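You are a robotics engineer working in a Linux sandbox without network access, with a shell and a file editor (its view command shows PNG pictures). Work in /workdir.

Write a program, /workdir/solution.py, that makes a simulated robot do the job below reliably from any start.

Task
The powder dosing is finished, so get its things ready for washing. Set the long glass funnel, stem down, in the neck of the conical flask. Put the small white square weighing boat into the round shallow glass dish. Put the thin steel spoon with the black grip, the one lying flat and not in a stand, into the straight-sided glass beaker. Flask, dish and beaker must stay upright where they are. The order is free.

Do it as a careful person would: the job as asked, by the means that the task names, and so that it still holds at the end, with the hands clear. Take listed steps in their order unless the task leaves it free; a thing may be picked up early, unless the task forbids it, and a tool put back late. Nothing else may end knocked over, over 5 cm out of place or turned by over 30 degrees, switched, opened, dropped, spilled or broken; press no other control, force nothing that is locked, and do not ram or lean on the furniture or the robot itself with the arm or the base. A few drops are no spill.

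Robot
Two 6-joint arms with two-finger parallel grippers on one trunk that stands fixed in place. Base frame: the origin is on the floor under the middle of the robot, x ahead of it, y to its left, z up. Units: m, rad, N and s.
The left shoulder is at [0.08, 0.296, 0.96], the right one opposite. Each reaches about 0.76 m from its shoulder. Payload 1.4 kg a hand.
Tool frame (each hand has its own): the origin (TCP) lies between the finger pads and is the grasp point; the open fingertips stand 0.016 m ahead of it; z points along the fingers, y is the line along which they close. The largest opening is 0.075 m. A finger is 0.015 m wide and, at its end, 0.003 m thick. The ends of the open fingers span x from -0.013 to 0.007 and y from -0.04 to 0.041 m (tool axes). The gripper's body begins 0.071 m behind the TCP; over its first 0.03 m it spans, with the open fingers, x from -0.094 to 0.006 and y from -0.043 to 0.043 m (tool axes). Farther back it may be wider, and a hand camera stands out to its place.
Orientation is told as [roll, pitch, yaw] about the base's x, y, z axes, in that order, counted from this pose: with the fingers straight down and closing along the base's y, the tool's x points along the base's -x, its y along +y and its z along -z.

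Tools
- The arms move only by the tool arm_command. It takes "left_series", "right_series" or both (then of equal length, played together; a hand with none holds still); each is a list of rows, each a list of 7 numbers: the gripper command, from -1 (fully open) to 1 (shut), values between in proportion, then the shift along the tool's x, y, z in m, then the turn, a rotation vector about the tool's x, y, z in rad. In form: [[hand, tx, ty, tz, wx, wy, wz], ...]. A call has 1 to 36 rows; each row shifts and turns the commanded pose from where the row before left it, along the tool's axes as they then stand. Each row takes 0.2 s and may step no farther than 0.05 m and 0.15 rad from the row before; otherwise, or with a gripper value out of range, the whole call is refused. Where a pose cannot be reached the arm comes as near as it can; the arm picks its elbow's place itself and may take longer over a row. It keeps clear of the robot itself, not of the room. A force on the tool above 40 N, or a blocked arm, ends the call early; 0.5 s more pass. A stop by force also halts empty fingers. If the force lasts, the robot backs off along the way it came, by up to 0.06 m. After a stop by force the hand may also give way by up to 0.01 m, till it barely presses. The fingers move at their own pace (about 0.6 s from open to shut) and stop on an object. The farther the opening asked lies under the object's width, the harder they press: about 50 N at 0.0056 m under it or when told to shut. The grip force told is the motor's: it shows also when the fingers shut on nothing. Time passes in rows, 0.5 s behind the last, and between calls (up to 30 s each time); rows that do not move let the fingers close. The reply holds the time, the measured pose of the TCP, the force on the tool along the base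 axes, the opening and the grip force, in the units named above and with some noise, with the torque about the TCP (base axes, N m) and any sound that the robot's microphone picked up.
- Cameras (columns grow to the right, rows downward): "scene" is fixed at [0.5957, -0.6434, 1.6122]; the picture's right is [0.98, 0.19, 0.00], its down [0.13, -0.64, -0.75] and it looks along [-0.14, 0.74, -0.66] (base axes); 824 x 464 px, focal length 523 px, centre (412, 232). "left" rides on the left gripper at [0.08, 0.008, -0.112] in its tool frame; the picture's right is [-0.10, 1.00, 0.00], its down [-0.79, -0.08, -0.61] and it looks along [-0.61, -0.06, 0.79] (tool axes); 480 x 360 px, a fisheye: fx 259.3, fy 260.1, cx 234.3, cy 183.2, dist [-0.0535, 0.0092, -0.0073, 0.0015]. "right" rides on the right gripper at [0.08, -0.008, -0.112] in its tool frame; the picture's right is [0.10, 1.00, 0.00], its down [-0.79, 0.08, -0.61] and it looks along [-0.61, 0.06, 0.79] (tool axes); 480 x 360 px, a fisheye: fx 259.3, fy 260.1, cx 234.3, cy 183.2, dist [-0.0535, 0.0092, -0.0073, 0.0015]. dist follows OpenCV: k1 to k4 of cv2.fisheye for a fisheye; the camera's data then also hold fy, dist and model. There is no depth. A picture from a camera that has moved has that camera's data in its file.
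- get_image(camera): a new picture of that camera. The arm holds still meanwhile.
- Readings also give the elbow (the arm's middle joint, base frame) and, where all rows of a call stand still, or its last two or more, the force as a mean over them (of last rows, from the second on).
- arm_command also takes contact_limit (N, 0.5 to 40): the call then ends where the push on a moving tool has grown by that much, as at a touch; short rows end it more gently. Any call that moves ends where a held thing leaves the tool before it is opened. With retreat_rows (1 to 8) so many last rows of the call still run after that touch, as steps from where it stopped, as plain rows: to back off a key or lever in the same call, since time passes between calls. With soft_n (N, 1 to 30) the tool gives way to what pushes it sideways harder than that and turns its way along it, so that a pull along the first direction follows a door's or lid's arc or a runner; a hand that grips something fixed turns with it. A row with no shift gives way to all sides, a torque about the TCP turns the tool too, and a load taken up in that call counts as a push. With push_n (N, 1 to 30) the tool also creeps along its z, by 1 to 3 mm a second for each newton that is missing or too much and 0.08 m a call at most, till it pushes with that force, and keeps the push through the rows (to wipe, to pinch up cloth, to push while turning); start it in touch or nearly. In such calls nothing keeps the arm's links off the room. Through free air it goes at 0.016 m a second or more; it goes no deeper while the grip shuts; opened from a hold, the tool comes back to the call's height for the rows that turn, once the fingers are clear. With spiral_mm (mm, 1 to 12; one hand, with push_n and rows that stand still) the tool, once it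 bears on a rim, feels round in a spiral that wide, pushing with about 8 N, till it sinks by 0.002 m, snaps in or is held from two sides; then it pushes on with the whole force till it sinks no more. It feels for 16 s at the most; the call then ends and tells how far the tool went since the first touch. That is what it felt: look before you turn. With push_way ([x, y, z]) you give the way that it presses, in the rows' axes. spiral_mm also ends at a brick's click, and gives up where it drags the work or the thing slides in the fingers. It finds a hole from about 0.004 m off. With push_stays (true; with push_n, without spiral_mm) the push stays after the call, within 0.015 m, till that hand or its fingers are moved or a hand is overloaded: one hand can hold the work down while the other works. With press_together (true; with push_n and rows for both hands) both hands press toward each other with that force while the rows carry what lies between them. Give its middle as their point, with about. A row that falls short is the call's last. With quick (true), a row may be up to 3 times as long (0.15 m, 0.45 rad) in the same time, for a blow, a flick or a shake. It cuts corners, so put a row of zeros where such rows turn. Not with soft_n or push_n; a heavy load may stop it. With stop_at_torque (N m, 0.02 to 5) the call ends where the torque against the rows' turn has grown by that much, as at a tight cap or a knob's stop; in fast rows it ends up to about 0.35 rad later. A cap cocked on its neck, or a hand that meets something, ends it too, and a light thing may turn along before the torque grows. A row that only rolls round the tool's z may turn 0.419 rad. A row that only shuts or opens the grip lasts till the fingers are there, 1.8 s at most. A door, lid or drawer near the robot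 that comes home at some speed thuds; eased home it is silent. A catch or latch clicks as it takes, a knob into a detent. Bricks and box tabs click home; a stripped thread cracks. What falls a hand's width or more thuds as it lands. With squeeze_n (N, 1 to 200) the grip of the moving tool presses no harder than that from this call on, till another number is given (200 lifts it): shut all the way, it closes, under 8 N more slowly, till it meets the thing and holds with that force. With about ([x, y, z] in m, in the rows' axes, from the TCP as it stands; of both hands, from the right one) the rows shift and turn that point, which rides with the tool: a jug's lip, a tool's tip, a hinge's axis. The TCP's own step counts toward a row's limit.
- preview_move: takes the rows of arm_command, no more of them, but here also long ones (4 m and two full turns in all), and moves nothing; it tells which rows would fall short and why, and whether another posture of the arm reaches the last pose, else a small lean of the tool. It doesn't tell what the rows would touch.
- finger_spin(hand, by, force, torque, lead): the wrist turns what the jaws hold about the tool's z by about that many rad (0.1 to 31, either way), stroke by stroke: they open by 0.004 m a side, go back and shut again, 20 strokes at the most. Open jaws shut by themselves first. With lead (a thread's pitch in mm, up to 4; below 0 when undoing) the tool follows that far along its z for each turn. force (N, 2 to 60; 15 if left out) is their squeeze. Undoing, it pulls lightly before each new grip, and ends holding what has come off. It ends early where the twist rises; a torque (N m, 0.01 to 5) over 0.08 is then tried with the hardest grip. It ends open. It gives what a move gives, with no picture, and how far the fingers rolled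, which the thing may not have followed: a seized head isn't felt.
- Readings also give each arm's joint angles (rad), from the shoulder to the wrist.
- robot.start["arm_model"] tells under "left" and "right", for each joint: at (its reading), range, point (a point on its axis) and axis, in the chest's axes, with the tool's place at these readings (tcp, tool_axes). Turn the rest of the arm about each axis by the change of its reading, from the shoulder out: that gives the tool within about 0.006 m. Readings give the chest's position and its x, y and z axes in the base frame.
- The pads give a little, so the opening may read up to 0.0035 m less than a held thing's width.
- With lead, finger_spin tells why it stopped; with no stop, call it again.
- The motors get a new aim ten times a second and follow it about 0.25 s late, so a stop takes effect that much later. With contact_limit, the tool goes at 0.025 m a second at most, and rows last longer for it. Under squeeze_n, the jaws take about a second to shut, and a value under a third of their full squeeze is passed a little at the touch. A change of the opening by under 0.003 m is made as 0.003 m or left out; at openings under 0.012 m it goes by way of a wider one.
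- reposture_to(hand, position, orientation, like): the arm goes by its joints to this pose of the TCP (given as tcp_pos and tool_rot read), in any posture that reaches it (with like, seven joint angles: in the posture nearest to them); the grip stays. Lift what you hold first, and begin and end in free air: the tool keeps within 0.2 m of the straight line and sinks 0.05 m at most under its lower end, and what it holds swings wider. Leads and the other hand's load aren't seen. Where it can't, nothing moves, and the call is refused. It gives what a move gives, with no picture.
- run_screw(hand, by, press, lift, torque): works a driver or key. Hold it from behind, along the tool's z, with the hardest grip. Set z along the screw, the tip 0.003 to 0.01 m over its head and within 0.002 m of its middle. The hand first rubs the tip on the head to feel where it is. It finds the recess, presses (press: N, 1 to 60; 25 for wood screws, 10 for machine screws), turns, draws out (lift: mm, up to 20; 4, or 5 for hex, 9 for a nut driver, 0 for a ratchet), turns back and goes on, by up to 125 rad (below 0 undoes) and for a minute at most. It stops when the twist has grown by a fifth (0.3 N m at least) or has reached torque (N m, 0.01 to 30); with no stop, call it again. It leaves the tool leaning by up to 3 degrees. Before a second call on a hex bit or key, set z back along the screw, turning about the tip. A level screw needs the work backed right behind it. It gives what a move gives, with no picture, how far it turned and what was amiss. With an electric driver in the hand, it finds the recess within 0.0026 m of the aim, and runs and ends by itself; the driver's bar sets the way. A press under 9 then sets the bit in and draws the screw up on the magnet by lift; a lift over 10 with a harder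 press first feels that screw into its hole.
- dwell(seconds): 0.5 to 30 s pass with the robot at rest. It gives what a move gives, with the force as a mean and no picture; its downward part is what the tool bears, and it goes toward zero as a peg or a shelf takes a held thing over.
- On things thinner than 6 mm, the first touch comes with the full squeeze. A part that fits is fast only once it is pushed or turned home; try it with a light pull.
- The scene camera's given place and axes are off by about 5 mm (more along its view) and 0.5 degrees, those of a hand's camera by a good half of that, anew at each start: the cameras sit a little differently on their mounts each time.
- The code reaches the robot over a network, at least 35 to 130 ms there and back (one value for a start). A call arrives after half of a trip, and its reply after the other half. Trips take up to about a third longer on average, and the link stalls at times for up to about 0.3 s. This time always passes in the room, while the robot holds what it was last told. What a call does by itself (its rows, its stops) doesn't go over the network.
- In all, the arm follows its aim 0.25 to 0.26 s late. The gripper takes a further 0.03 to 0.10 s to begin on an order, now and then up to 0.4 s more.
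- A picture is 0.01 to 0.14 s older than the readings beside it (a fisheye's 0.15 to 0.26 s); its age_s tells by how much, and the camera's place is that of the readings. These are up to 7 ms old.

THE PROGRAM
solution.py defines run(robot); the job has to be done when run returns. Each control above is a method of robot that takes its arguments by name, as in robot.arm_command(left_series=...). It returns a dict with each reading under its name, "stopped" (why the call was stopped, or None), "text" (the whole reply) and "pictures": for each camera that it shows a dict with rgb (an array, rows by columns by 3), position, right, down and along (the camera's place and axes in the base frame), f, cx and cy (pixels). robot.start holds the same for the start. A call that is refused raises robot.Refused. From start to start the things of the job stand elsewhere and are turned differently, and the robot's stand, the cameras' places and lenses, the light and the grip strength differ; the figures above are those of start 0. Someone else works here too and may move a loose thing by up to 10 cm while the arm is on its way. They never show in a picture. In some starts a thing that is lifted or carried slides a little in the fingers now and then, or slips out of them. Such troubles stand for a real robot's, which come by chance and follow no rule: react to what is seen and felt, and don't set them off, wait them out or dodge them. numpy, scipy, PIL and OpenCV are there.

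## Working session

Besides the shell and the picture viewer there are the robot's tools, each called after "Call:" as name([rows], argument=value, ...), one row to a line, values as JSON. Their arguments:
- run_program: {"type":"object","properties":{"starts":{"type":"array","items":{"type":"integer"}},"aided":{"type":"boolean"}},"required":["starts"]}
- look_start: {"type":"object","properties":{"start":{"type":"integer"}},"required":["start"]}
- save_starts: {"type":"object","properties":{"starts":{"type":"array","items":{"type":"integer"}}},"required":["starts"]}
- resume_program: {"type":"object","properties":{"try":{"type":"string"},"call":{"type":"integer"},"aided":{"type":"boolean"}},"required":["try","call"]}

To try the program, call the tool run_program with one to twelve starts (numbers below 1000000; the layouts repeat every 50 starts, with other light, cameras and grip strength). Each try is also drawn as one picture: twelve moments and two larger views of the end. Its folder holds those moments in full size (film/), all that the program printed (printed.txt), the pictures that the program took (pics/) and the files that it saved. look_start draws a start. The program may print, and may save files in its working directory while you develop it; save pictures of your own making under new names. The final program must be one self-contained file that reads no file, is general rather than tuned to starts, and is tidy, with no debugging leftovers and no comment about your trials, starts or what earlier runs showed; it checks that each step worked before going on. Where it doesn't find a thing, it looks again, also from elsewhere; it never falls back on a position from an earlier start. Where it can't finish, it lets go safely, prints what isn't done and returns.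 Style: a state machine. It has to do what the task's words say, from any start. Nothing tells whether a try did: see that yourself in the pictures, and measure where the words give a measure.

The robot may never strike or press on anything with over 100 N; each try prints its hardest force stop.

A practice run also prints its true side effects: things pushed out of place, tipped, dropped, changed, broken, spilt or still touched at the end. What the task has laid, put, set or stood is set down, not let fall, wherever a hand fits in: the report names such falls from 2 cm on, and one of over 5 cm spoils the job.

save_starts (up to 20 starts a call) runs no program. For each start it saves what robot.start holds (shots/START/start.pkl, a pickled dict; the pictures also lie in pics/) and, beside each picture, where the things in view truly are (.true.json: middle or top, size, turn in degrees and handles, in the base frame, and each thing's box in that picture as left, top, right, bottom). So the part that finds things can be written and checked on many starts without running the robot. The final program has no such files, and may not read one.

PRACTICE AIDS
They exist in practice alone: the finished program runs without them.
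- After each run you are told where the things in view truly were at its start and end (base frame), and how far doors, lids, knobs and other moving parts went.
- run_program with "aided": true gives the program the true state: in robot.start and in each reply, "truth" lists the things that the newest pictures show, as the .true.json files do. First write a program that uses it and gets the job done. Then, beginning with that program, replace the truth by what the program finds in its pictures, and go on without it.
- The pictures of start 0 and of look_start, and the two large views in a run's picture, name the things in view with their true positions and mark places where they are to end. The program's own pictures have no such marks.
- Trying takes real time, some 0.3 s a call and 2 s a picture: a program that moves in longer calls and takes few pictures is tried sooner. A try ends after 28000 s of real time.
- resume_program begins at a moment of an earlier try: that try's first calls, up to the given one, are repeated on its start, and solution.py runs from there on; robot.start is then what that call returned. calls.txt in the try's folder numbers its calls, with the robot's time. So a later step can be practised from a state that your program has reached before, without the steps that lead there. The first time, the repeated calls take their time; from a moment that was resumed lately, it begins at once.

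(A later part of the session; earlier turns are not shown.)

```bash
cd /workdir; cat parts/p2_vision.py
```

```text
# ------------------------------------------------------------------------ outlines of things

LINE, STEP, SHINE = 0, 1, 2      # a dark line; an edge that is darker to its left; a bright line
FUNNEL_STEM, FUNNEL_CONE = 0.142, 0.094
SPOON_GRIP = np.array([0.014, 0.016, 0.0125])             # half sizes
SPOON_LENGTH = 0.1115                                     # from the grip's middle to the bowl's end
FLASK_HEIGHT, BEAKER_HEIGHT = 0.145, 0.095


def ring(radius, height, count, kind):
    angle = (np.arange(count) + 0.5) * 2 * np.pi / count
    c, s = np.cos(angle), np.sin(angle)
    points = np.stack([radius * c, radius * s, height + 0 * c], -1)
    return points, np.stack([-s, c, 0 * c], -1), kind, 1.0


def flanks(eye, low, high, count):
    """Both silhouette lines of a cone between two (radius, height) pairs, as seen from eye."""
    share = np.tile((np.arange(count) + 0.5) / count, 2)
    radius, height = low[0] + share * (high[0] - low[0]), low[1] + share * (high[1] - low[1])
    slope = (high[0] - low[0]) / (high[1] - low[1])
    x, y, z = (eye[..., k, None] for k in range(3))
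    cosine = (low[0] + slope * (z - low[1])) / np.hypot(x, y)
    angle = np.arctan2(y, x) + np.repeat([1, -1], count) * np.arccos(np.clip(cosine, -1, 1))
    c, s = np.cos(angle), np.sin(angle)
    points = np.stack([radius * c, radius * s, height + 0 * c], -1)
    return points, np.stack([slope * c, slope * s, 1 + 0 * c], -1), LINE, np.abs(cosine) < 0.95


def block(eye, half, count):
    """The edges of a dark box that lie on its silhouette, as seen from eye."""
    parts = []
    for along, sign_a, sign_b in itertools.product(range(3), (1, -1), (1, -1)):
        a, b = (along + 1) % 3, (along + 2) % 3
        points = np.zeros((count, 3))
        points[:, along] = half[along] * 1.7 * ((np.arange(count) + 0.5) / count - 0.5)
        points[:, a], points[:, b] = sign_a * half[a], sign_b * half[b]
        way = (sign_a * eye[..., a] > half[a]) * 1.0 - (sign_b * eye[..., b] > half[b])
        tangent = (way * sign_a * sign_b)[..., None, None] * np.eye(3)[along]
        parts.append((points, tangent, STEP, np.abs(way)[..., None]))
    return parts


def square(half, height, count, kind):
    run = ((np.arange(count) + 0.5) / count - 0.5) * 1.6 * half
    side = np.stack([half + 0 * run, run, height + 0 * run], -1)
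    quarters = spin(2, np.arange(4) * np.pi / 2)
    return [(side @ q.T, q[:, 1] * (-1 if kind == STEP else 1), kind, 1.0) for q in quarters]


FINGER_EDGE = np.array([[-0.042, 0.0375, -0.0375], [-0.0254, 0.0375, -0.0125], [-0.0154, 0.0375, 0.003],
                        [-0.0039, 0.0375, 0.0146], [0.006, 0.039, 0.0184], [0.006, 0.042, 0.003],
                        [0.006, 0.0446, -0.012], [0.006, 0.0526, -0.031], [0.006, 0.0608, -0.0507],
                        [0.006, 0.0613, -0.059]])


def gripper_edges():
    """The silhouette of the open fingers as their own camera sees it."""
    parts = []
    for side in (1, -1):
        for a, b, count in zip(FINGER_EDGE, FINGER_EDGE[1:], (6, 4, 3, 2, 3, 3, 4, 4, 2)):
            points = (a + np.outer((np.arange(count) + 0.5) / count, b - a)) * [1, side, 1]
            parts.append((points, -side * unit(b - a) * [1, side, 1], STEP, 1.0))
    return parts


UB=[0.02,0.0236,0.0,LINE]
def outline(name, eye):
    """Points, tangents, kinds and weights of a thing's visible curves, in its own frame."""
    if name == "dish":
        parts = [ring(0.043, 0.0128, 48, LINE)]
    elif name == "beaker":
        parts = [ring(0.0345, 0.095, 40, LINE), flanks(eye, (0.0323, 0.01), (0.0323, 0.08), 8),
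                 ring(0.0346, 0.002, 16, STEP)]
    elif name == "flask":
        parts = [ring(0.017, 0.1434, 24, LINE), flanks(eye, (0.0151, 0.108), (0.0151, 0.135), 3),
                 flanks(eye, (0.0384, 0.008), (0.0151, 0.107), 10), ring(0.0416, 0.002, 24, STEP)]
    elif name == "funnel":
        parts = [ring(0.0442, 0.0932, 36, LINE), flanks(eye, (0.0045, 0.0), (0.0407, 0.09), 12),
                 flanks(eye, (0.0039, -FUNNEL_STEM), (0.0039, 0.0), 14)]
    elif name == "boat":
        parts = square(0.0236, 0.01, 6, STEP) + square(0.0218, 0.01, 6, SHINE)
    elif name == "upturned boat":
        parts = square(UB[0], 0.01, 8, STEP) + square(UB[1], UB[2], 4, UB[3])
    elif name == "gripper":
        parts = gripper_edges()
    else:
        rod = np.outer(np.linspace(-0.105, -0.02, 14), UP)
        parts = block(eye, np.array([0.0119, 0.0154, 0.011]), 4) + [(rod, UP, LINE, 1.0)]
    shapes = [eye.shape[:-1] + (part[0].shape[-2],) for part in parts]
    points, tangents = (np.concatenate([np.broadcast_to(part[k], shape + (3,))
                                        for part, shape in zip(parts, shapes)], -2) for k in (0, 1))
    kinds = np.concatenate([np.full(shape[-1], part[2]) for part, shape in zip(parts, shapes)])
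    weights = np.concatenate([np.broadcast_to(part[3], shape) for part, shape in zip(parts, shapes)], -1)
    return points, tangents, kinds, weights * 1.0


# How things rest on the bench: outline, height and tilt of their frame. The second way follows a fall.
POSTURES = {"boat": (("boat", 0.0, 0), ("upturned boat", 0.0, 0)),
            "spoon": (("spoon", SPOON_GRIP[0], 90), ("spoon", SPOON_GRIP[2], 180)),
            "funnel": (("funnel", 0.0285, 80), ("funnel", FUNNEL_CONE, 180)),
            **{name: ((name, 0.0, 0),) for name in ("dish", "beaker", "flask")}}


def resting(posture, x, y, yaw):
    """Poses of a thing on the bench; a funnel or spoon that lies has its z along yaw."""
    x, y, yaw = np.broadcast_arrays(x, y, yaw)
    return np.stack([x, y, BENCH + posture[1] + 0 * x], -1), spin(2, yaw) @ spin(1, posture[2] * DEG)


def yaw_of(pose):
    return np.arctan2(-pose[1][0, 1], pose[1][1, 1])


# ---------------------------------------------------------------------------------- pictures

class Belief:
    """All unknowns as one Gaussian; each is a deviation in units of its first spread."""

    def __init__(self):
        self.mean, self.covariance = np.zeros(0), np.zeros((0, 0))

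    def claim(self, count):
        slots = np.arange(count) + len(self.mean)
        self.mean, self.covariance = np.pad(self.mean, (0, count)), np.pad(self.covariance, (0, count))
        self.forget(slots)
        return slots

    def forget(self, slots, kept=0.0):
        """Lets these unknowns take new values, which keep the given share of the old ones."""
        self.mean[slots] *= kept
        self.covariance[slots] *= kept
        self.covariance[:, slots] *= kept
        self.covariance[slots, slots] += 1 - kept ** 2

    def loosen(self, slots, by):
        self.covariance[slots, slots] += np.square(by)

    def draws(self, slots, count, rng):
        """Random states in which these slots vary; the first one is the mean."""
        root = np.linalg.cholesky(self.covariance[np.ix_(slots, slots)] + 1e-12 * np.eye(len(slots)))
        states = np.tile(self.mean, (count, 1))
        states[1:, slots] += 1.2 * rng.normal(size=(count - 1, len(slots))) @ root.T
        return states

    def fit(self, pairs, start=None, windows=(3, 2.5, 2, 1.5, 1.5, 1), keep=False):
        """The state in which outlines and pictures of the (view, thing) pairs agree best, and
        how unlikely it was beforehand. With keep, the belief takes it in."""
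        bodies = list({id(body): body for pair in pairs for body in pair}.values())
        slots = np.unique(np.concatenate([body.slots for body in bodies]))
        before = np.linalg.inv(self.covariance[np.ix_(slots, slots)])
        state = (self.mean if start is None else start).copy()
        nudges = np.zeros((len(slots) + 1, len(state)))
        nudges[1 + np.arange(len(slots)), slots] = 1e-4
        for window in windows:
            poses, twists = {}, {}
            for body in bodies:
                p, r = body.pose_at(state + nudges)
                change = r[1:] @ r[0].T
                poses[id(body)] = p[0], r[0]
                twists[id(body)] = np.c_[p[1:] - p[0], change[:, 2, 1], change[:, 0, 2], change[:, 1, 0]].T / 1e-4
            normal, pull = before.copy(), before @ (self.mean - state)[slots]
            for view, thing in pairs:
                offsets, weights, slopes, points = view.offsets(thing.shape, poses[id(thing)], poses[id(view)], window)
                jacobian = sum(sign * np.hstack([slopes, np.cross(points - poses[id(body)][0], slopes)])
                               @ twists[id(body)] for body, sign in ((thing, 1), (view, -1)))
                normal += jacobian.T @ (jacobian * weights[:, None])
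                pull += jacobian.T @ (weights * offsets)
            state[slots] += np.linalg.solve(normal, pull)
        step = (state - self.mean)[slots]
        if keep:
            gain = self.covariance[:, slots] @ before
            self.mean = self.mean + gain @ step
            self.covariance -= gain @ (self.covariance[np.ix_(slots, slots)] - np.linalg.inv(normal)) @ gain.T
            self.covariance = (self.covariance + self.covariance.T) / 2
        return state, step @ before @ step


class Body:
    """Something with an uncertain pose: pose_at(states) depends on these slots of the state."""

    def __init__(self, name, slots, pose_at):
        self.name, self.shape, self.slots, self.pose_at = name, name, slots, pose_at


def camera_pose(picture):
    axes = np.array([picture["right"], picture["down"], picture["along"]], float).T
    return np.array(picture["position"], float), Rotation.from_matrix(axes).as_matrix()


class View(Body):
    """A picture with its line and edge maps; its pose is that of the camera."""

    WAYS = 12                                                       # orientations per half turn

    def __init__(self, picture, camera):
        super().__init__(camera.name, camera.slots, camera.pose_at)
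        self.focal = np.array([picture["f"], picture.get("fy", picture["f"])])
        self.centre = np.array([picture["cx"], picture["cy"]]) - 0.5
        self.standpoint = camera_pose(picture)
        self.fisheye = picture["dist"] if picture.get("model") == "fisheye" else None
        self.gray = np.asarray(picture["rgb"], np.float32).mean(2)
        self.usable = np.zeros(self.gray.shape, np.uint8)
        self.usable[3:-3, 3:-3] = 1
        if self.fisheye is not None:
            y, x = np.indices(self.gray.shape)
            rim = (cv2.blur(self.gray, (3, 3)) < 12) & (np.hypot(x - self.centre[0], y - self.centre[1]) > 220)
            self.usable[cv2.dilate(rim.astype(np.uint8), np.ones((11, 11))) > 0] = 0
        self.filter()

    def against(self, backdrop):
        """This view without the fine detail that an earlier one from the same place showed too."""
        if backdrop is None or differs(self.standpoint, backdrop.standpoint, 0.0005, 0.1 * DEG):
            return self
        view = copy.copy(self)
        view.usable = self.usable & backdrop.usable
        gain = np.median(((self.gray + 1) / (backdrop.gray + 1))[view.usable > 0])
        view.gray = np.maximum(self.gray - gain * (backdrop.gray - cv2.GaussianBlur(backdrop.gray, (0, 0), 6)), 0)
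        view.filter(any_line=True)
        return view

    def filter(self, any_line=False):
        """Fills the maps [kind, orientation, row, column] of strength over the grain."""
        level = cv2.GaussianBlur(self.gray, (0, 0), 3) + 30
        bright = level > np.percentile(level, 55)
        y, x = np.mgrid[-6:7, -6:7].astype(np.float32)

        def responses(width, order):
            out = []
            for angle in np.arange(self.WAYS) * np.pi / self.WAYS:
                across = (x * np.cos(angle) + y * np.sin(angle)) / width
                bell = np.exp(-0.5 * (across ** 2 + ((y * np.cos(angle) - x * np.sin(angle)) / 2) ** 2))
                kernel = bell * (across if order == 1 else across ** 2 - (bell * across ** 2).sum() / bell.sum())
                out.append(cv2.filter2D(self.gray, -1, kernel / np.abs(kernel).sum()) / level)
            out = np.array(out)
            return out / max(1.48 * np.median(np.abs(out[::3, bright])), 0.002)

        ridge, edge = responses(0.9, 2), responses(0.9, 1)
        dark = np.maximum(ridge - 0.4 * np.abs(edge), 0.3 * np.abs(edge))
        shine = -ridge - 0.2 * np.abs(edge)
        self.strength = np.concatenate([np.maximum(dark, shine) if any_line else dark, edge, -edge, shine])
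        self.evidence = np.maximum(self.strength - 1, 0)
        self.evidence /= self.evidence + 3
        self.busy = np.maximum(self.evidence.max(0) - 0.25, 0)
        self.merits = {}

    def merit(self, slack):
        """Evidence over the clutter around it, for outlines that may lie slack pixels off."""
        if slack not in self.merits:
            disc = cv2.getStructuringElement(cv2.MORPH_ELLIPSE, (2 * slack + 1, 2 * slack + 1))
            wide = np.array([cv2.dilate(layer, disc) for layer in self.evidence])
            for a, b in ((0, 1), (1, 3), (3, 4)):
                group = wide[a * self.WAYS:b * self.WAYS]
                group -= cv2.GaussianBlur(group.mean(0), (0, 0), 4 + slack)
            self.merits[slack] = (wide * 127).astype(np.int8)
        return self.merits[slack]

    def project(self, points):
        """Pixels of points given in the camera's frame."""
        flat, depth = points[..., :2], points[..., 2]
        if self.fisheye is None:
            scale = 1 / np.maximum(depth, 1e-3)
        else:
            radius = np.hypot(flat[..., 0], flat[..., 1]) + 1e-9
            angle = np.arctan2(radius, depth)
            k, s = self.fisheye, np.minimum(angle, 1.3) ** 2
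            scale = angle * (1 + s * (k[0] + s * (k[1] + s * (k[2] + s * k[3])))) / radius
        return flat * scale[..., None] * self.focal + self.centre

    def cell(self, pixels):
        rows, columns = self.gray.shape
        return (np.clip(pixels[..., 1] + 0.5, 0, rows - 1).astype(int),
                np.clip(pixels[..., 0] + 0.5, 0, columns - 1).astype(int))

    def hide(self, balls, camera, margin):
        """Marks what lies behind (or around) these balls as not usable."""
        centres = (balls[:, :3] - camera[0]) @ camera[1]
        distance = np.linalg.norm(centres, axis=1)
        ahead = (centres[:, 2] > 0.3 * distance) & (distance > 0.03)
        radii = (balls[:, 3] + margin) / distance * self.focal[0]
        if self.fisheye is None:
            radii *= (distance / np.maximum(centres[:, 2], 1e-3)) ** 1.5
        for pixel, radius in zip(self.project(centres[ahead]), radii[ahead]):
            cv2.circle(self.usable, (int(pixel[0]), int(pixel[1])), int(radius + 2), 0, -1)

    def hide_hull(self, points, camera):
        inside = (points - camera[0]) @ camera[1]
        if inside[:, 2].min() > 0.01:
            hull = cv2.convexHull(self.project(inside).astype(np.int32))
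            cv2.fillConvexPoly(self.usable, hull, 0)
            cv2.polylines(self.usable, [hull], True, 0, 5)

    def trace(self, name, seen, every=1):
        """Pixels, normals, map layers, weights and points of a thing at pose seen (camera frame)."""
        points, tangents, kinds, weights = outline(name, inverse(seen)[0])
        back = np.swapaxes(seen[1], -1, -2)
        points = points[..., ::every, :] @ back + seen[0][..., None, :]
        pixels = self.project(points)
        way = self.project(points + 1e-3 * (tangents[..., ::every, :] @ back)) - pixels
        angle = np.arctan2(way[..., 0], -way[..., 1])
        sector = np.rint(angle * self.WAYS / np.pi).astype(int)
        kinds = kinds[::every]
        layers = np.array([0, 1, 3])[kinds] * self.WAYS + sector % (np.array([1, 2, 1])[kinds] * self.WAYS)
        return pixels, angle, layers, weights[..., ::every], points

    def match(self, name, pose, camera, slack=1, every=1):
        """Mean merit of a thing's outline at the poses, and the share of it that is in view."""
        pixels, _, layers, weights, _ = self.trace(name, compose(inverse(camera), pose), every)
        cell = self.cell(pixels)
        shown = weights * self.usable[cell]
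        total = weights.sum(-1) + 1e-9
        return (self.merit(slack)[(layers,) + cell] * shown).sum(-1) / (127 * total), shown.sum(-1) / total

    def doubt(self, name, pose, camera):
        """What speaks against a find: a grip that is not black, no plain bench round a boat or dish."""
        seen = compose(inverse(camera), pose)

        def cells(points):
            return self.cell(self.project(points @ np.swapaxes(seen[1], -1, -2) + seen[0][..., None, :]))

        if name == "spoon":
            grip = self.gray[cells(np.vstack([np.eye(3), -np.eye(3)]) * 0.006)].mean(-1)
            bench = self.gray[cells(np.array(list(itertools.product([0.014], (-0.04, 0.04), (-0.08, -0.04, 0, 0.04)))))]
            return np.clip(1.5 * (grip / (np.median(bench, -1) + 1) - 0.35), 0, 0.5)
        if name not in ("boat", "upturned boat", "dish"):
            return 0.0
        halo = 9 * np.linalg.norm(seen[0], axis=-1)[..., None, None] / self.focal[0]
        around = cells(ring(1, 0, 20, LINE)[0] * ((0.044 if name == "dish" else 0.031) + halo) + 0.005 * UP)
        inside = self.gray[cells(ring(0.008, 0.005, 4, LINE)[0])].mean(-1)
        unlike = np.abs(np.log((np.median(self.gray[around], -1) + 1) / (inside + 1)))
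        clutter = np.sort(np.where(self.usable[around], self.busy[around], 0.15), -1)[..., :14].mean(-1)
        return 1.5 * clutter + np.clip(2 * (unlike - 0.12), 0, 0.5)

    def offsets(self, name, pose, camera, window):
        """How far the picture's curves lie beside the thing's outline, with weights and slopes."""
        pixels, angle, layers, weights, points = self.trace(name, compose(inverse(camera), pose))
        normals = np.stack([np.cos(angle), np.sin(angle)], -1)
        steps = np.arange(-int(4 * window) - 2, int(4 * window) + 3) * 0.5
        rows, columns = self.gray.shape
        probe = np.clip(pixels[:, None] + steps[:, None] * normals[:, None], 0, (columns - 1.01, rows - 1.01))
        u, v = probe[..., 0].astype(int), probe[..., 1].astype(int)
        a, b = probe[..., 0] - u, probe[..., 1] - v
        layer, s = layers[:, None], self.strength
        profile = ((s[layer, v, u] * (1 - a) + s[layer, v, u + 1] * a) * (1 - b)
                   + (s[layer, v + 1, u] * (1 - a) + s[layer, v + 1, u + 1] * a) * b)
        before, here, after = profile[:, :-2], profile[:, 1:-1], profile[:, 2:]
        clear = np.maximum(here - 1, 0)
        peaks = (here >= before) * (here > after) * clear / (clear + 4) * np.exp(-0.5 * (steps[1:-1] / window) ** 2)
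        best = np.arange(len(pixels)), peaks.argmax(1)
        bend = np.minimum(before[best] - 2 * here[best] + after[best], -1e-6)
        offsets = steps[1:-1][best[1]] + np.clip(0.25 * (before[best] - after[best]) / bend, -0.25, 0.25)
        weights = weights * peaks[best] * self.usable[self.cell(pixels)]
        slopes = np.stack([((self.project(points + 1e-4 * axis) - pixels) * normals).sum(-1) / 1e-4
                           for axis in camera[1]], -1)
        return offsets, weights, slopes, points @ camera[1].T + camera[0]
```

```bash
cd /workdir; cat parts/p3_world.py
```

```text
# ---------------------------------------------------------------------- what the robot knows

NAMES = ("beaker", "funnel", "flask", "dish", "spoon", "boat")
VESSEL = {"boat": "dish", "spoon": "beaker", "funnel": "flask"}
BENCH_AREA = np.array([[0.33, -0.56], [0.9, 0.56]])
# The merit of an outline that confirms a thing at its place, and the merit that finds it anew.
SEEN = {"beaker": 0.22, "funnel": 0.22, "flask": 0.22, "dish": 0.27, "spoon": 0.35, "boat": 0.22, "gripper": 0.22}
FOUND = {"beaker": 0.37, "funnel": 0.34, "flask": 0.34, "dish": 0.36, "spoon": 0.45, "boat": 0.34}
SLIP = {"boat": spread([0.001, 0, 0.001], [0, 3 * DEG, 0]),         # how each may slide in the fingers
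        "spoon": spread([0.005, 0, 0.005], [0, 14 * DEG, 0]), "funnel": spread([0.007, 0, 0.004], [0, 12 * DEG, 0])}


class Arm:
    """One arm: its readings and, by the belief's calibration, where it truly is."""

    ZEROS = 2 * DEG                                           # spreads: of the joints' zeros,
    SAG = 0.003                                               # of their give per N m,
    ROOT = spread(0.006, 0.3 * DEG)                           # of the arm's footing,
    PLAY = np.array([0.15, 0.15, 0.2, 0.3, 0.35, 0.35]) * DEG  # of the joints from stop to stop
    MOUNT = spread([0.003, 0.002, 0.0035], 0.3 * DEG)         # and of the camera on the hand

    def __init__(self, hand, belief, start):
        self.hand, self.belief = hand, belief
        self.slots, self.mount_slots = belief.claim(21), belief.claim(6)
        self.joints, self.opening = self.joints_in(start), start[hand + "_opening"]
        self.grip, self.lead = -1.0, np.zeros(6)              # as commanded: the fingers; the aim's lead on the joints
        self.mount = compose(inverse(links(hand, self.joints)[3]), camera_pose(start["pictures"][hand]))

    def joints_in(self, reading):
        q, s = reading[self.hand + "_joint angles"], -SIDE[self.hand]
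        return np.array([s * q[0], q[1], q[3], q[4], s * (q[5] - np.pi / 2), s * q[6]])

    def read(self, reading):
        joints = self.joints_in(reading)
        travel = np.linalg.norm(joints - self.joints)
        if travel > 0.004:
            self.belief.forget(self.slots[15:], 0.9 * np.exp(-travel / 0.7))
        self.joints, self.opening = joints, reading[self.hand + "_opening"]

    def joint_errors(self, joints, states):
        upper, fore, wrist, tool = links(self.hand, joints)
        s, e, w, h = (np.sum(point * spin(2, joints[..., 0])[..., 0], -1) for point in
                      (upper[0], fore[0], wrist[0], tool[0] - apply(tool[1], HAND - 0.05 * UP)))
        torques = 9.8 * np.stack([1.1 * e + 0.5 * w + 1.45 * h - 3.05 * s, 0.5 * w + 1.45 * h - 1.95 * e,
                                  1.2 * (h - w)], -1)
        v = states[..., self.slots]
        sag = (0.002 + self.SAG * v[..., 6:9]) * torques
        return self.ZEROS * v[..., :6] + self.PLAY * v[..., 15:] + sag @ np.eye(6)[1:4]

    def footing(self, states):
        root = arm_root(self.hand), np.eye(3)
        return compose(twisted(root, self.ROOT * states[..., self.slots[9:15]]), inverse(root))

    def frames(self, joints, states=None):
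        """True frames of the links for joint readings."""
        states = self.belief.mean if states is None else states
        footing = self.footing(states)
        return [compose(footing, frame) for frame in links(self.hand, joints + self.joint_errors(joints, states))]

    def pose_at(self, states):
        return self.frames(self.joints, states)[3]

    def pose(self):
        return self.pose_at(self.belief.mean)

    def mount_at(self, states):
        return twisted(self.mount, self.MOUNT * states[..., self.mount_slots])

    def camera(self):
        return Body(self.hand, np.r_[self.slots, self.mount_slots],
                    lambda states: compose(self.pose_at(states), self.mount_at(states)))

    def solve(self, pose):
        """Joint readings that truly put the tool at the poses, and the room left to the arm's limits (m)."""
        true, reach = joints_for(self.hand, compose(inverse(self.footing(self.belief.mean)), pose))
        joints = true - self.joint_errors(true - self.joint_errors(true, self.belief.mean), self.belief.mean)
        return joints, np.minimum(joint_room(joints), reach - 0.002)

    def balls(self, joints, opening):
        frames = self.frames(joints)
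        return np.concatenate([placed(frame, balls) for frame, balls in
                               zip(frames, LINK_BALLS + (hand_balls(self.hand, opening),))], -2)


class Thing(Body):
    """One of the job's things; it rests on the bench, or has a holder: a hand or a vessel."""

    def __init__(self, name, belief):
        super().__init__(name, belief.claim(6), None)
        self.own, self.belief, self.holder, self.doubt = self.slots, belief, None, None
        self.known, self.sought, self.fallen = False, True, False
        self.sightings = {}             # whether each camera's newest picture shows it; None if it can't tell
        self.backdrops = {}             # views from before it came to its holder's place

    def pose(self):
        return self.pose_at(self.belief.mean)

    def seen(self):
        return True in self.sightings.values()

    def missed(self):
        return False in self.sightings.values() and not self.seen()

    def rest(self, pose, shape):
        doubt = spread([0.02, 0.02, 0], [0, 0, 10 * DEG * (self.name in VESSEL)])
        self.belief.forget(self.own)
        self.slots, self.doubt, self.holder, self.sightings = self.own, doubt, None, {}
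        self.shape, self.known = shape, True
        self.pose_at = lambda states: twisted(pose, doubt * states[..., self.own])

    def attach(self, holder, seat, doubt):
        self.belief.forget(self.own)
        self.slots, self.doubt, self.holder, self.sightings = np.r_[self.own, holder.slots], doubt, holder, {}
        self.pose_at = lambda states: compose(holder.pose_at(states), twisted(seat, doubt * states[..., self.own]))

    def lose(self):
        self.known, self.sought, self.holder, self.sightings = False, True, None, {}

    def seat(self):
        return compose(inverse(self.holder.pose()), self.pose())

    def loosen(self, by):
        self.belief.loosen(self.own, np.divide(by, self.doubt, out=np.zeros(6), where=self.doubt > 0))


class World:
    """Keeps track of arms, cameras and things."""

    def __init__(self, robot):
        self.robot, self.belief, self.rng = robot, Belief(), np.random.default_rng(0)
        self.arms = {hand: Arm(hand, self.belief, robot.start) for hand in SIDE}
        self.things = {name: Thing(name, self.belief) for name in NAMES}
        self.trial = Thing("spoon", self.belief)
        slots, given = self.belief.claim(6), camera_pose(robot.start["pictures"]["scene"])
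        doubt = spread(0.006, 0.45 * DEG)
        self.scene = Body("scene", slots, lambda states: twisted(given, doubt * states[..., slots]))

    def calibrate_mount(self, arm, picture):
        """Finds how the camera sits on its hand from the open fingers in its picture."""
        view = View(picture, Body(arm.hand, arm.mount_slots, arm.mount_at))
        fingers = Body("gripper", arm.mount_slots, lambda states: twisted((np.zeros(3), np.eye(3)), 0 * states[..., :6]))
        merit, _, state = self.best_fit(view, fingers)
        if merit > SEEN["gripper"]:
            self.belief.fit([(view, fingers)], state, (1.5, 1), keep=True)

    def view(self, camera, picture):
        """The picture, with all that the robot's own body hides marked."""
        view = View(picture, self.scene if camera == "scene" else self.arms[camera].camera())
        eye = view.pose_at(self.belief.mean)
        for arm in self.arms.values():
            if arm.hand != camera:
                view.hide(arm.balls(arm.joints, arm.opening), eye, 0.004)
                continue
            mount = arm.mount_at(self.belief.mean)
            finger = np.vstack([FINGER_EDGE, [[-0.06, 0.0375, -0.06], [0.006, 0.0375, -0.06]]])
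            for side in (1, -1):
                view.hide_hull((finger + [0, (arm.opening - OPEN) / 2, 0]) * [1, side, 1], mount)
            view.hide_hull(np.array(list(itertools.product((-0.09, 0.008), (-0.052, 0.052), (-0.061, -0.07)))), mount)
        return view

    def best_fit(self, view, thing, count=1200):
        """The best match of a thing near its believed pose: merit, share in view and state."""
        states = self.belief.draws(np.union1d(view.slots, thing.slots), count, self.rng)
        rough = view.match(thing.shape, thing.pose_at(states), view.pose_at(states), 2, 2)[0]
        best = -np.inf, 0.0, 0.0, None
        for k in [0, *np.argsort(-rough)[:3]]:
            state, cost = self.belief.fit([(view, thing)], states[k])
            merit, share = view.match(thing.shape, thing.pose_at(state), view.pose_at(state))
            if merit - 0.004 * cost > best[0] and cost < 30:
                best = merit - 0.004 * cost, merit / max(share, 0.3), share, state
        return best[1:]

    def track(self, view, thing):
        """Whether the view shows the thing about where it is believed to be; None if it can't tell."""
        thing.sightings[view.name] = None
        if view.match(thing.shape, thing.pose(), view.pose_at(self.belief.mean))[1] >= 0.3:
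            merit, share, state = self.best_fit(view, thing)
            NOTE(view, thing, merit, share)
            if merit >= SEEN[thing.name]:
                self.belief.fit([(view, thing)], state, (1.5, 1), keep=True)
                thing.sightings[view.name], thing.sought = True, False
            elif share > 0.5 or state is None:
                thing.sightings[view.name] = False
        return thing.sightings[view.name]

    def sweep(self, view, posture, area, yaws):
        """The best place for a thing in this posture on this part of the bench, with its merit."""
        shape, eye = posture[0], view.pose_at(self.belief.mean)
        x, y = (grid.ravel() for grid in np.meshgrid(*(np.arange(a, b, 0.005) for a, b in area.T)))
        spots = (np.stack([x, y, BENCH + 0 * x], -1) - eye[0]) @ eye[1]
        inside = (spots[:, 2] > 0) & (np.abs(view.project(spots) - view.centre) < view.centre + 20).all(1)
        x, y, rough = x[inside], y[inside], []
        for yaw, part in itertools.product(yaws, range(0, len(x), 4000)):
            poses = resting(posture, x[part:part + 4000], y[part:part + 4000], yaw)
            merit = view.match(shape, poses, eye, 2 if view.name == "scene" else 3, 2)[0] - view.doubt(shape, poses, eye)
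            rough += [(merit[k], *poses[0][k, :2], yaw) for k in np.argsort(-merit)[:12]]
        tried, best = [], (0.0, None)
        for _, *place in sorted(rough, reverse=True):
            if len(tried) < 10 and all((np.abs(np.subtract(place, old)) > [0.008, 0.008, 0.15]).any() for old in tried):
                tried.append(place)
                self.trial.rest(resting(posture, *place), shape)
                state, cost = self.belief.fit([(view, self.trial)], windows=(4, 3, 2.5, 2, 1.5, 1))
                pose, camera = self.trial.pose_at(state), view.pose_at(state)
                merit, share = view.match(shape, pose, camera)
                merit = merit / max(share, 0.75) - view.doubt(shape, pose, camera) - 0.004 * cost
                DBG.append((merit, share, pose))
                if merit > best[0]:
                    best = merit, pose
        return best

    def find(self, view, thing):
        """Searches the bench in this view for a thing that is unknown or has left its place."""
        area, yaw = BENCH_AREA, 0.0
        if not thing.sought:
            area = np.clip(thing.pose()[0][:2] + [[-0.14], [0.14]], *BENCH_AREA)
            yaw = yaw_of(thing.pose())
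        usable, eye = view.usable.copy(), view.pose_at(self.belief.mean)
        for other in self.things.values():
            if other is not thing and other.sightings.get(view.name):
                points = outline(other.shape, compose(inverse(other.pose()), eye)[0])[0]
                view.hide(placed(other.pose(), np.c_[points, np.full(len(points), 0.001)]), eye, 0)
        finds = []
        for posture in POSTURES[thing.name][:1 + thing.fallen]:
            step = {"boat": 15, "spoon": 6 if posture[2] == 90 else 30, "funnel": 5 if posture[2] == 80 else 360}
            yaws = np.arange(0, 90 if thing.name == "boat" else 360, step.get(thing.name, 360))
            near = (np.cos(yaws * DEG) > 0.97) | (thing.name == "boat") | thing.fallen
            for some in (yaws[near], yaws[~near]):
                finds.append((*self.sweep(view, posture, area, yaw + some * DEG), posture[0]))
                if finds[-1][0] > FOUND[thing.name]:
                    break
        view.usable = usable
        merit, pose, shape = max(finds, key=lambda find: find[0])
        NOTE(view, thing, merit, -1 if merit > FOUND[thing.name] else -2)
        if merit > FOUND[thing.name]:
            thing.rest(pose, shape)
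            self.track(view, thing)

    def study(self, camera, picture):
        """Takes in all that one picture shows, and returns its view."""
        view = self.view(camera, picture)
        own = self.arms.get(camera, False)            # a hand's camera can't tell how its load has slid
        missing = [thing for thing in self.things.values() if thing.known and thing.holder is not own]
        missing.sort(key=lambda thing: thing.holder is not None)
        views = {thing: view.against(thing.backdrops.get(camera)) if thing.holder else view for thing in missing}
        for thing in missing:
            thing.loosen(spread(0.0004, 0.2 * DEG))
        for _ in range(2):
            missing = [thing for thing in missing if self.track(views[thing], thing) is False]
        for thing in self.things.values():
            if thing in missing and isinstance(thing.holder, Arm):
                thing.loosen(SLIP[thing.name])
                self.track(views[thing], thing)
            elif thing.sought or thing in missing and thing.holder is None:
                self.find(view, thing)
        SHOW(self, view, views)
        return view


DBG=[]
def NOTE(*a): pass
def SHOW(*a): pass
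```

```bash
cd /workdir; cat parts/p4_plan.py
```

```text
# ---------------------------------------------------------------------------------- planning

PROFILES = {                                  # shells about each thing's z: radius + 1j * height
    "beaker": np.array([0.036, 0.036 + 0.095j]),
    "flask": np.array([0.042, 0.042 + 0.01j, 0.0165 + 0.107j, 0.0175 + 0.145j]),
    "dish": np.array([0.044, 0.044 + 0.014j]),
    "funnel": np.array([0.004 - 0.142j, 0.004, 0.045 + 0.094j, 0.094j]),
    "spoon": np.array([0.006 - 0.112j, 0.003 - 0.014j, 0.02 - 0.013j, 0.02 + 0.013j, 0.013j]),
    "boat": np.array([0.03, 0.03 + 0.01j, 0.01j])}
LOAD_BALLS = {
    "funnel": np.vstack([beads([0, 0, -0.138, 0.004], [0, 0, 0, 0.005], 11),
                         beads([0, 0, 0.02, 0.013], [0, 0, 0.065, 0.03], 3),
                         np.c_[ring(0.037, 0.087, 10, LINE)[0], np.full(10, 0.009)]]),
    "spoon": np.vstack([beads([0, 0, -0.106, 0.006], [0, 0, -0.025, 0.004], 7), [[0, 0, 0, 0.016]]]),
    "boat": np.c_[ring(0.024, 0.005, 8, LINE)[0], np.full(8, 0.005)]}
WIDTH = {"boat": 0.045, "spoon": 0.032, "funnel": 0.0095}         # where each is gripped
WIDE = {"boat": 0.07, "spoon": 0.052, "funnel": 0.036}            # opening on the way to it
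LOOSE = {"boat": 0.054, "spoon": 0.05, "funnel": 0.05}            # and after letting go
FINGERTIP = np.array([0.006, 0, 0.018])
STEM_GRIP = 0.014                                                 # below the funnel's cone
ENOUGH, PLENTY = 0.002, 0.02                                      # margins of reach and clearance


class Trouble(Exception):
    """A step could not be done, or did not work."""


def pick_one(poses, index):
    return poses[0][index], poses[1][index]


def worth_of(margin):
    """The last millimetres of a margin count most."""
    return margin - 3 * np.maximum(0.008 - margin, 0)


def grid(*ranges):
    return [values.ravel() for values in np.meshgrid(*ranges)]


def grips(name):
    """Ways to take a thing: tool poses in its frame, and what each costs over the best way."""
    if name == "boat":
        side, tilt = grid(np.arange(4) * 90, np.arange(20, 53, 4))
        axes = tool_axes(side * DEG, tilt * DEG)
        return (0.002 * UP - axes @ FINGERTIP, axes), 1e-4 * np.abs(tilt - 30)
    if name == "spoon":
        skew, roll, tilt = grid((-8, 0, 8), (-14, -7, 0, 7, 14), np.arange(3, 37, 3))
        axes = spin(0, skew * DEG) @ spin(2, roll * DEG) @ spin(1, (90 - tilt) * DEG)
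        tips = np.stack([SPOON_GRIP[0] - 0.0035 - 0.0004 * np.abs(roll), 0 * tilt, 0.0003 * tilt], -1)
        return (tips - axes @ FINGERTIP, axes), 1e-4 * (np.abs(tilt - 15) + 5 * np.abs(roll) + 4 * np.abs(skew))
    roll, tilt = grid(np.arange(-45, 46, 15), np.arange(5, 31, 5))
    axes = spin(2, roll * DEG) @ spin(1, (90 - tilt) * DEG)
    return (-STEM_GRIP * UP - axes @ [-0.002, 0, 0.003], axes), 1e-4 * (np.abs(tilt - 15) + 0.7 * np.abs(roll))


def squared(name, seat):
    """A thing's pose in the tool frame once the closing fingers have centred and aligned it."""
    across = unit(seat[1][1] * [1, 1, 0]) if name == "funnel" else np.rint(seat[1][1])
    return seat[0] * [1, 0, 1], turn(np.cross(seat[1] @ across, [0, 1, 0])) @ seat[1]


def above(grasp, height=0.035):
    """A pose from which the hand looks at a thing and goes down to it."""
    return shifted(grasp, height * UP - 0.025 * grasp[1][..., 2])


def lowering(name, grip, vessel, way, depth):
    """Tool poses that hold a thing over (depth 0) or down in (depth 1) its vessel.

    way holds the fingers' heading, how far the thing's top leans that way, and how much the
    last pose is eased (0 to 1) for an arm that is short of room."""
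    heading, lean, ease, depth = np.broadcast_arrays(*np.moveaxis(way, -1, 0), depth)
    if name == "funnel":                                              # it turns about the middle of the neck
        lean = lean * (1 - 0.8 * depth)
        ahead, height = 0 * depth, FLASK_HEIGHT - 0.01 + 0 * depth
        along = (1 - depth) * (FUNNEL_STEM + 0.022) + depth * (STEM_GRIP + 0.023)
    elif name == "spoon":                                             # the grip has to end inside the rim
        ahead, along = -depth * (0.005 + 0.05 * np.sin(lean)), SPOON_LENGTH + 0 * depth
        height = (1 - depth) * (BEAKER_HEIGHT + 0.02) + depth * (0.008 + 0.008 * ease)
    else:
        ahead, along, height = -0.006 * ease, 0 * depth, 0.0075 - 0.02 * np.sin(lean) + 0.03 * (1 - depth)
    facing = spin(2, heading)
    axes = facing @ spin(1, lean) @ spin(2, -np.arctan2(grip[1][1, 2], grip[1][0, 2]))
    position = vessel + ahead[..., None] * facing[..., 0] + height[..., None] * UP + along[..., None] * axes[..., 2]
    return compose((position, axes), grip)


def withdrawn(name, pose):
    """Where the hand goes when it has let go."""
    back, up = {"boat": (0.02, 0.045), "spoon": (0.06, 0.02), "funnel": (0.07, 0.015)}[name]
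    way = pose[1][..., 2] if name == "boat" else unit(pose[1][..., 2] * [1, 1, 0])
    return shifted(pose, up * UP - back * way)


class Planner:
    """Finds poses and paths that the arms reach and that touch nothing."""

    def __init__(self, world):
        self.world = world

    def other(self, arm):
        return next(other for other in self.world.arms.values() if other is not arm)

    def load_of(self, arm):
        return next(((thing.name, thing.seat()) for thing in self.world.things.values() if thing.holder is arm), None)

    def clearance(self, arm, joints, opening, load=None, work=(), others=None):
        """The least gap at each posture. The fingers and the load may come near the things named in work."""
        balls, tool = arm.balls(joints, opening), arm.frames(joints)[3]
        leeway = 0.014 * bool(work) * (np.linalg.norm(balls[..., :3] - tool[0][..., None, :], axis=-1) < 0.055)
        own = balls.shape[-2]
        if load:
            balls = np.concatenate([balls, placed(compose(tool, load[1]), LOAD_BALLS[load[0]])], -2)
        points = balls[..., :3]
        gaps = points[..., 2] - BENCH + bool(work) * (np.arange(balls.shape[-2]) >= own)
        gaps[..., :own] += leeway
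        free_to = np.full(gaps.shape, 0.585)          # the bench is taken to be free only up to the job's things
        for thing in self.world.things.values():
            if not thing.known or isinstance(thing.holder, Arm):
                continue
            position, axes = thing.pose()
            profile = PROFILES[thing.name]
            far = max((position[0] + axes[0, 2] * profile.imag + profile.real * np.hypot(*axes[0, :2]))) + 0.025
            free_to = np.maximum(free_to, far - 1.2 * np.maximum(np.abs(points[..., 1] - position[1]) - 0.05, 0))
            if work[:1] == (thing.name,):
                continue
            count = own if thing.name in work else None
            local = (points[..., :count, :] - position) @ axes
            flat = (np.hypot(local[..., 0], local[..., 1]) + 1j * local[..., 2])[..., None] - profile[:-1]
            steps = np.diff(profile)
            apart = np.abs(flat - np.clip((flat / steps).real, 0, 1) * steps).min(-1)
            gaps[..., :count] = np.minimum(gaps[..., :count], apart + (leeway if count else 0))
        gaps = np.minimum(gaps, free_to - points[..., 0] + 0.01)
        if others is None:
            others = self.other(arm).balls(self.other(arm).joints, OPEN)
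        flat = points.reshape(-1, 3)
        for ball in others[(np.abs(others[:, :3] - np.clip(others[:, :3], flat.min(0), flat.max(0))) < 0.1).all(1)]:
            gaps = np.minimum(gaps, np.linalg.norm(points - ball[:3], axis=-1) - ball[3] - 0.015)
        return (gaps - balls[..., 3]).min(-1)

    def margin(self, arm, poses, opening, load=None, work=(), others=None):
        """The lesser of reach and clearance at each tool pose, up to PLENTY."""
        joints, room = arm.solve(poses)
        room = np.array(np.minimum(room, PLENTY))
        near = room > -0.005
        if near.any():
            room[near] = np.minimum(room[near], self.clearance(arm, joints[near], opening, load, work, others))
        return room

    def placing(self, arm, name, grip, others=None):
        """The best way to put a thing, held so, into its vessel: worth, margin and way."""
        vessel = self.world.things[VESSEL[name]].pose()[0]
        straight = np.arctan2(*(vessel - arm_root(arm.hand))[1::-1])
        leans = np.array({"boat": [0, -5], "spoon": [16, 19, 22], "funnel": [0, -5, -10]}[name])
        swing, lean, ease = grid(np.arange(-60, 61, 10), leans, [0] if name == "funnel" else [0, 0.5, 1])
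        ways, work = np.stack([straight + swing * DEG, lean * DEG, ease], -1), (name, VESSEL[name])
        last = lowering(name, grip, vessel, ways, 1)
        margin = np.minimum(*(self.margin(arm, pose, LOOSE[name], None, work, others)
                              for pose in (last, withdrawn(name, last))))
        cost = 4e-5 * np.abs(swing) + 4e-4 * np.abs(lean - leans[0]) + 0.005 * ease
        best = np.argsort(cost - worth_of(margin))[:20]
        poses = lowering(name, grip, vessel, ways[best, None], np.array([0, 0.4, 0.8, 1]))
        margin = np.minimum(margin[best], self.margin(arm, poses, WIDTH[name], (name, inverse(grip)), work, others).min(1))
        worth = worth_of(margin) - cost[best]
        return worth.max(), margin[worth.argmax()], ways[best[worth.argmax()]]

    def grasping(self, arm, name, grasps, others=None):
        """The margin of grasps on the way down and while the fingers close."""
        stages = [(above(grasps), WIDE[name])] + [(grasps, opening) for opening in np.linspace(WIDE[name], WIDTH[name], 3)]
        return np.min([self.margin(arm, poses, opening, None, (name,), others) for poses, opening in stages], 0)

    def taking(self, thing, arms):
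        """The best hand and grip for taking a thing and putting it into its vessel: margin, arm, grip."""
        ways, costs = grips(thing.name)
        grasps, best, nobody = compose(thing.pose(), ways), (-np.inf, -np.inf, None, None), np.zeros((0, 4))
        for arm in arms:
            margins = self.grasping(arm, thing.name, grasps, nobody)
            worths = worth_of(margins)
            for k in np.argsort(costs - worths):
                if worths[k] - costs[k] > best[0] and margins[k] > -0.005:
                    grip = inverse(squared(thing.name, inverse(pick_one(ways, k))))
                    worth, margin, _ = self.placing(arm, thing.name, grip, nobody)
                    worth = min(worths[k], worth) + 0.1 * (worths[k] + worth - 2 * PLENTY) - costs[k]
                    if worth > best[0]:
                        best = worth, min(margins[k], margin), arm, pick_one(ways, k)
        return best[1:]

    def lookout(self, arm, point, along, others):
        """A pose from which this arm's camera sees a point from near by, if possible along a given line; or None."""
        straight = np.arctan2(*(point - arm_root(arm.hand))[1::-1])
        swing, tilt, distance = grid(np.arange(-45, 46, 15), (35, 45, 55, 65), (0.2, 0.25, 0.3, 0.36, 0.43))
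        axes = tool_axes(straight + swing * DEG, tilt * DEG)
        eye = point - distance[:, None] * (axes @ [-0.35, 0, 0.94])
        poses = eye - axes @ arm.mount[0], axes
        sight = point + np.linspace(0.3, 1, 12)[:, None, None] * (eye - point)
        free = (np.linalg.norm(sight[..., None, :] - others[:, :3], axis=-1) - others[:, 3]).min((0, 2))
        margin = self.margin(arm, poses, OPEN, others=others + [0, 0, 0, 0.02])
        worth = margin + 0.5 * np.minimum(free, 0.04) - 0.06 * distance + 0.015 * np.abs(unit(point - eye) @ along)
        worth = np.where(margin > 0.012, worth, -1)
        return pick_one(poses, worth.argmax()) if worth.max() > -1 else None

    def route(self, arm, goal):
        """A smooth path of joint angles to the goal that keeps its distance from everything."""
        share = np.linspace(0, 1, 31)[:, None]
        line = arm.joints + share * (goal - arm.joints)
        bulges = np.hstack([6.75 * share * (1 - share) ** 2, 6.75 * share ** 2 * (1 - share)])
        load, opening = self.load_of(arm), arm.opening
        ends = self.clearance(arm, line[[0, -1]], opening, load)
        wanted = np.minimum(0.035, np.minimum(ends[0] + 0.15 * share[:, 0], ends[1] + 0.15 * (1 - share[:, 0])))
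        least = np.minimum(0.006, np.minimum(ends[0] + 0.1 * share[:, 0], ends[1] + 0.1 * (1 - share[:, 0])) - 0.003)
        best = np.zeros((2, 6))
        for sigma in (0.0, 0.25, 0.2, 0.15, 0.1, 0.1, 0.06, 0.06, 0.3, 0.2, 0.1, 0.06):
            bends = best + sigma * self.world.rng.normal(size=(36 if sigma else 1, 2, 6)) * [0.6, 1, 1, 1, 0.5, 0.5]
            bends[0] = best
            paths = np.clip(line + bulges @ bends, np.minimum(JOINT_LOW + 0.03, line), np.maximum(JOINT_HIGH - 0.03, line))
            gaps = self.clearance(arm, paths[:, 1::2], opening, load)
            lack = np.maximum(wanted[1::2] - gaps, 0)
            k = (lack.max(1) + lack.mean(1) + 0.004 * np.square(bends).sum((1, 2))).argmin()
            best, path = bends[k], paths[k]
            if lack[k].max() < 0.008:
                break
        if (self.clearance(arm, path, opening, load) < least).any():
            raise Trouble(f"no free path for the {arm.hand} arm")
        return path
```

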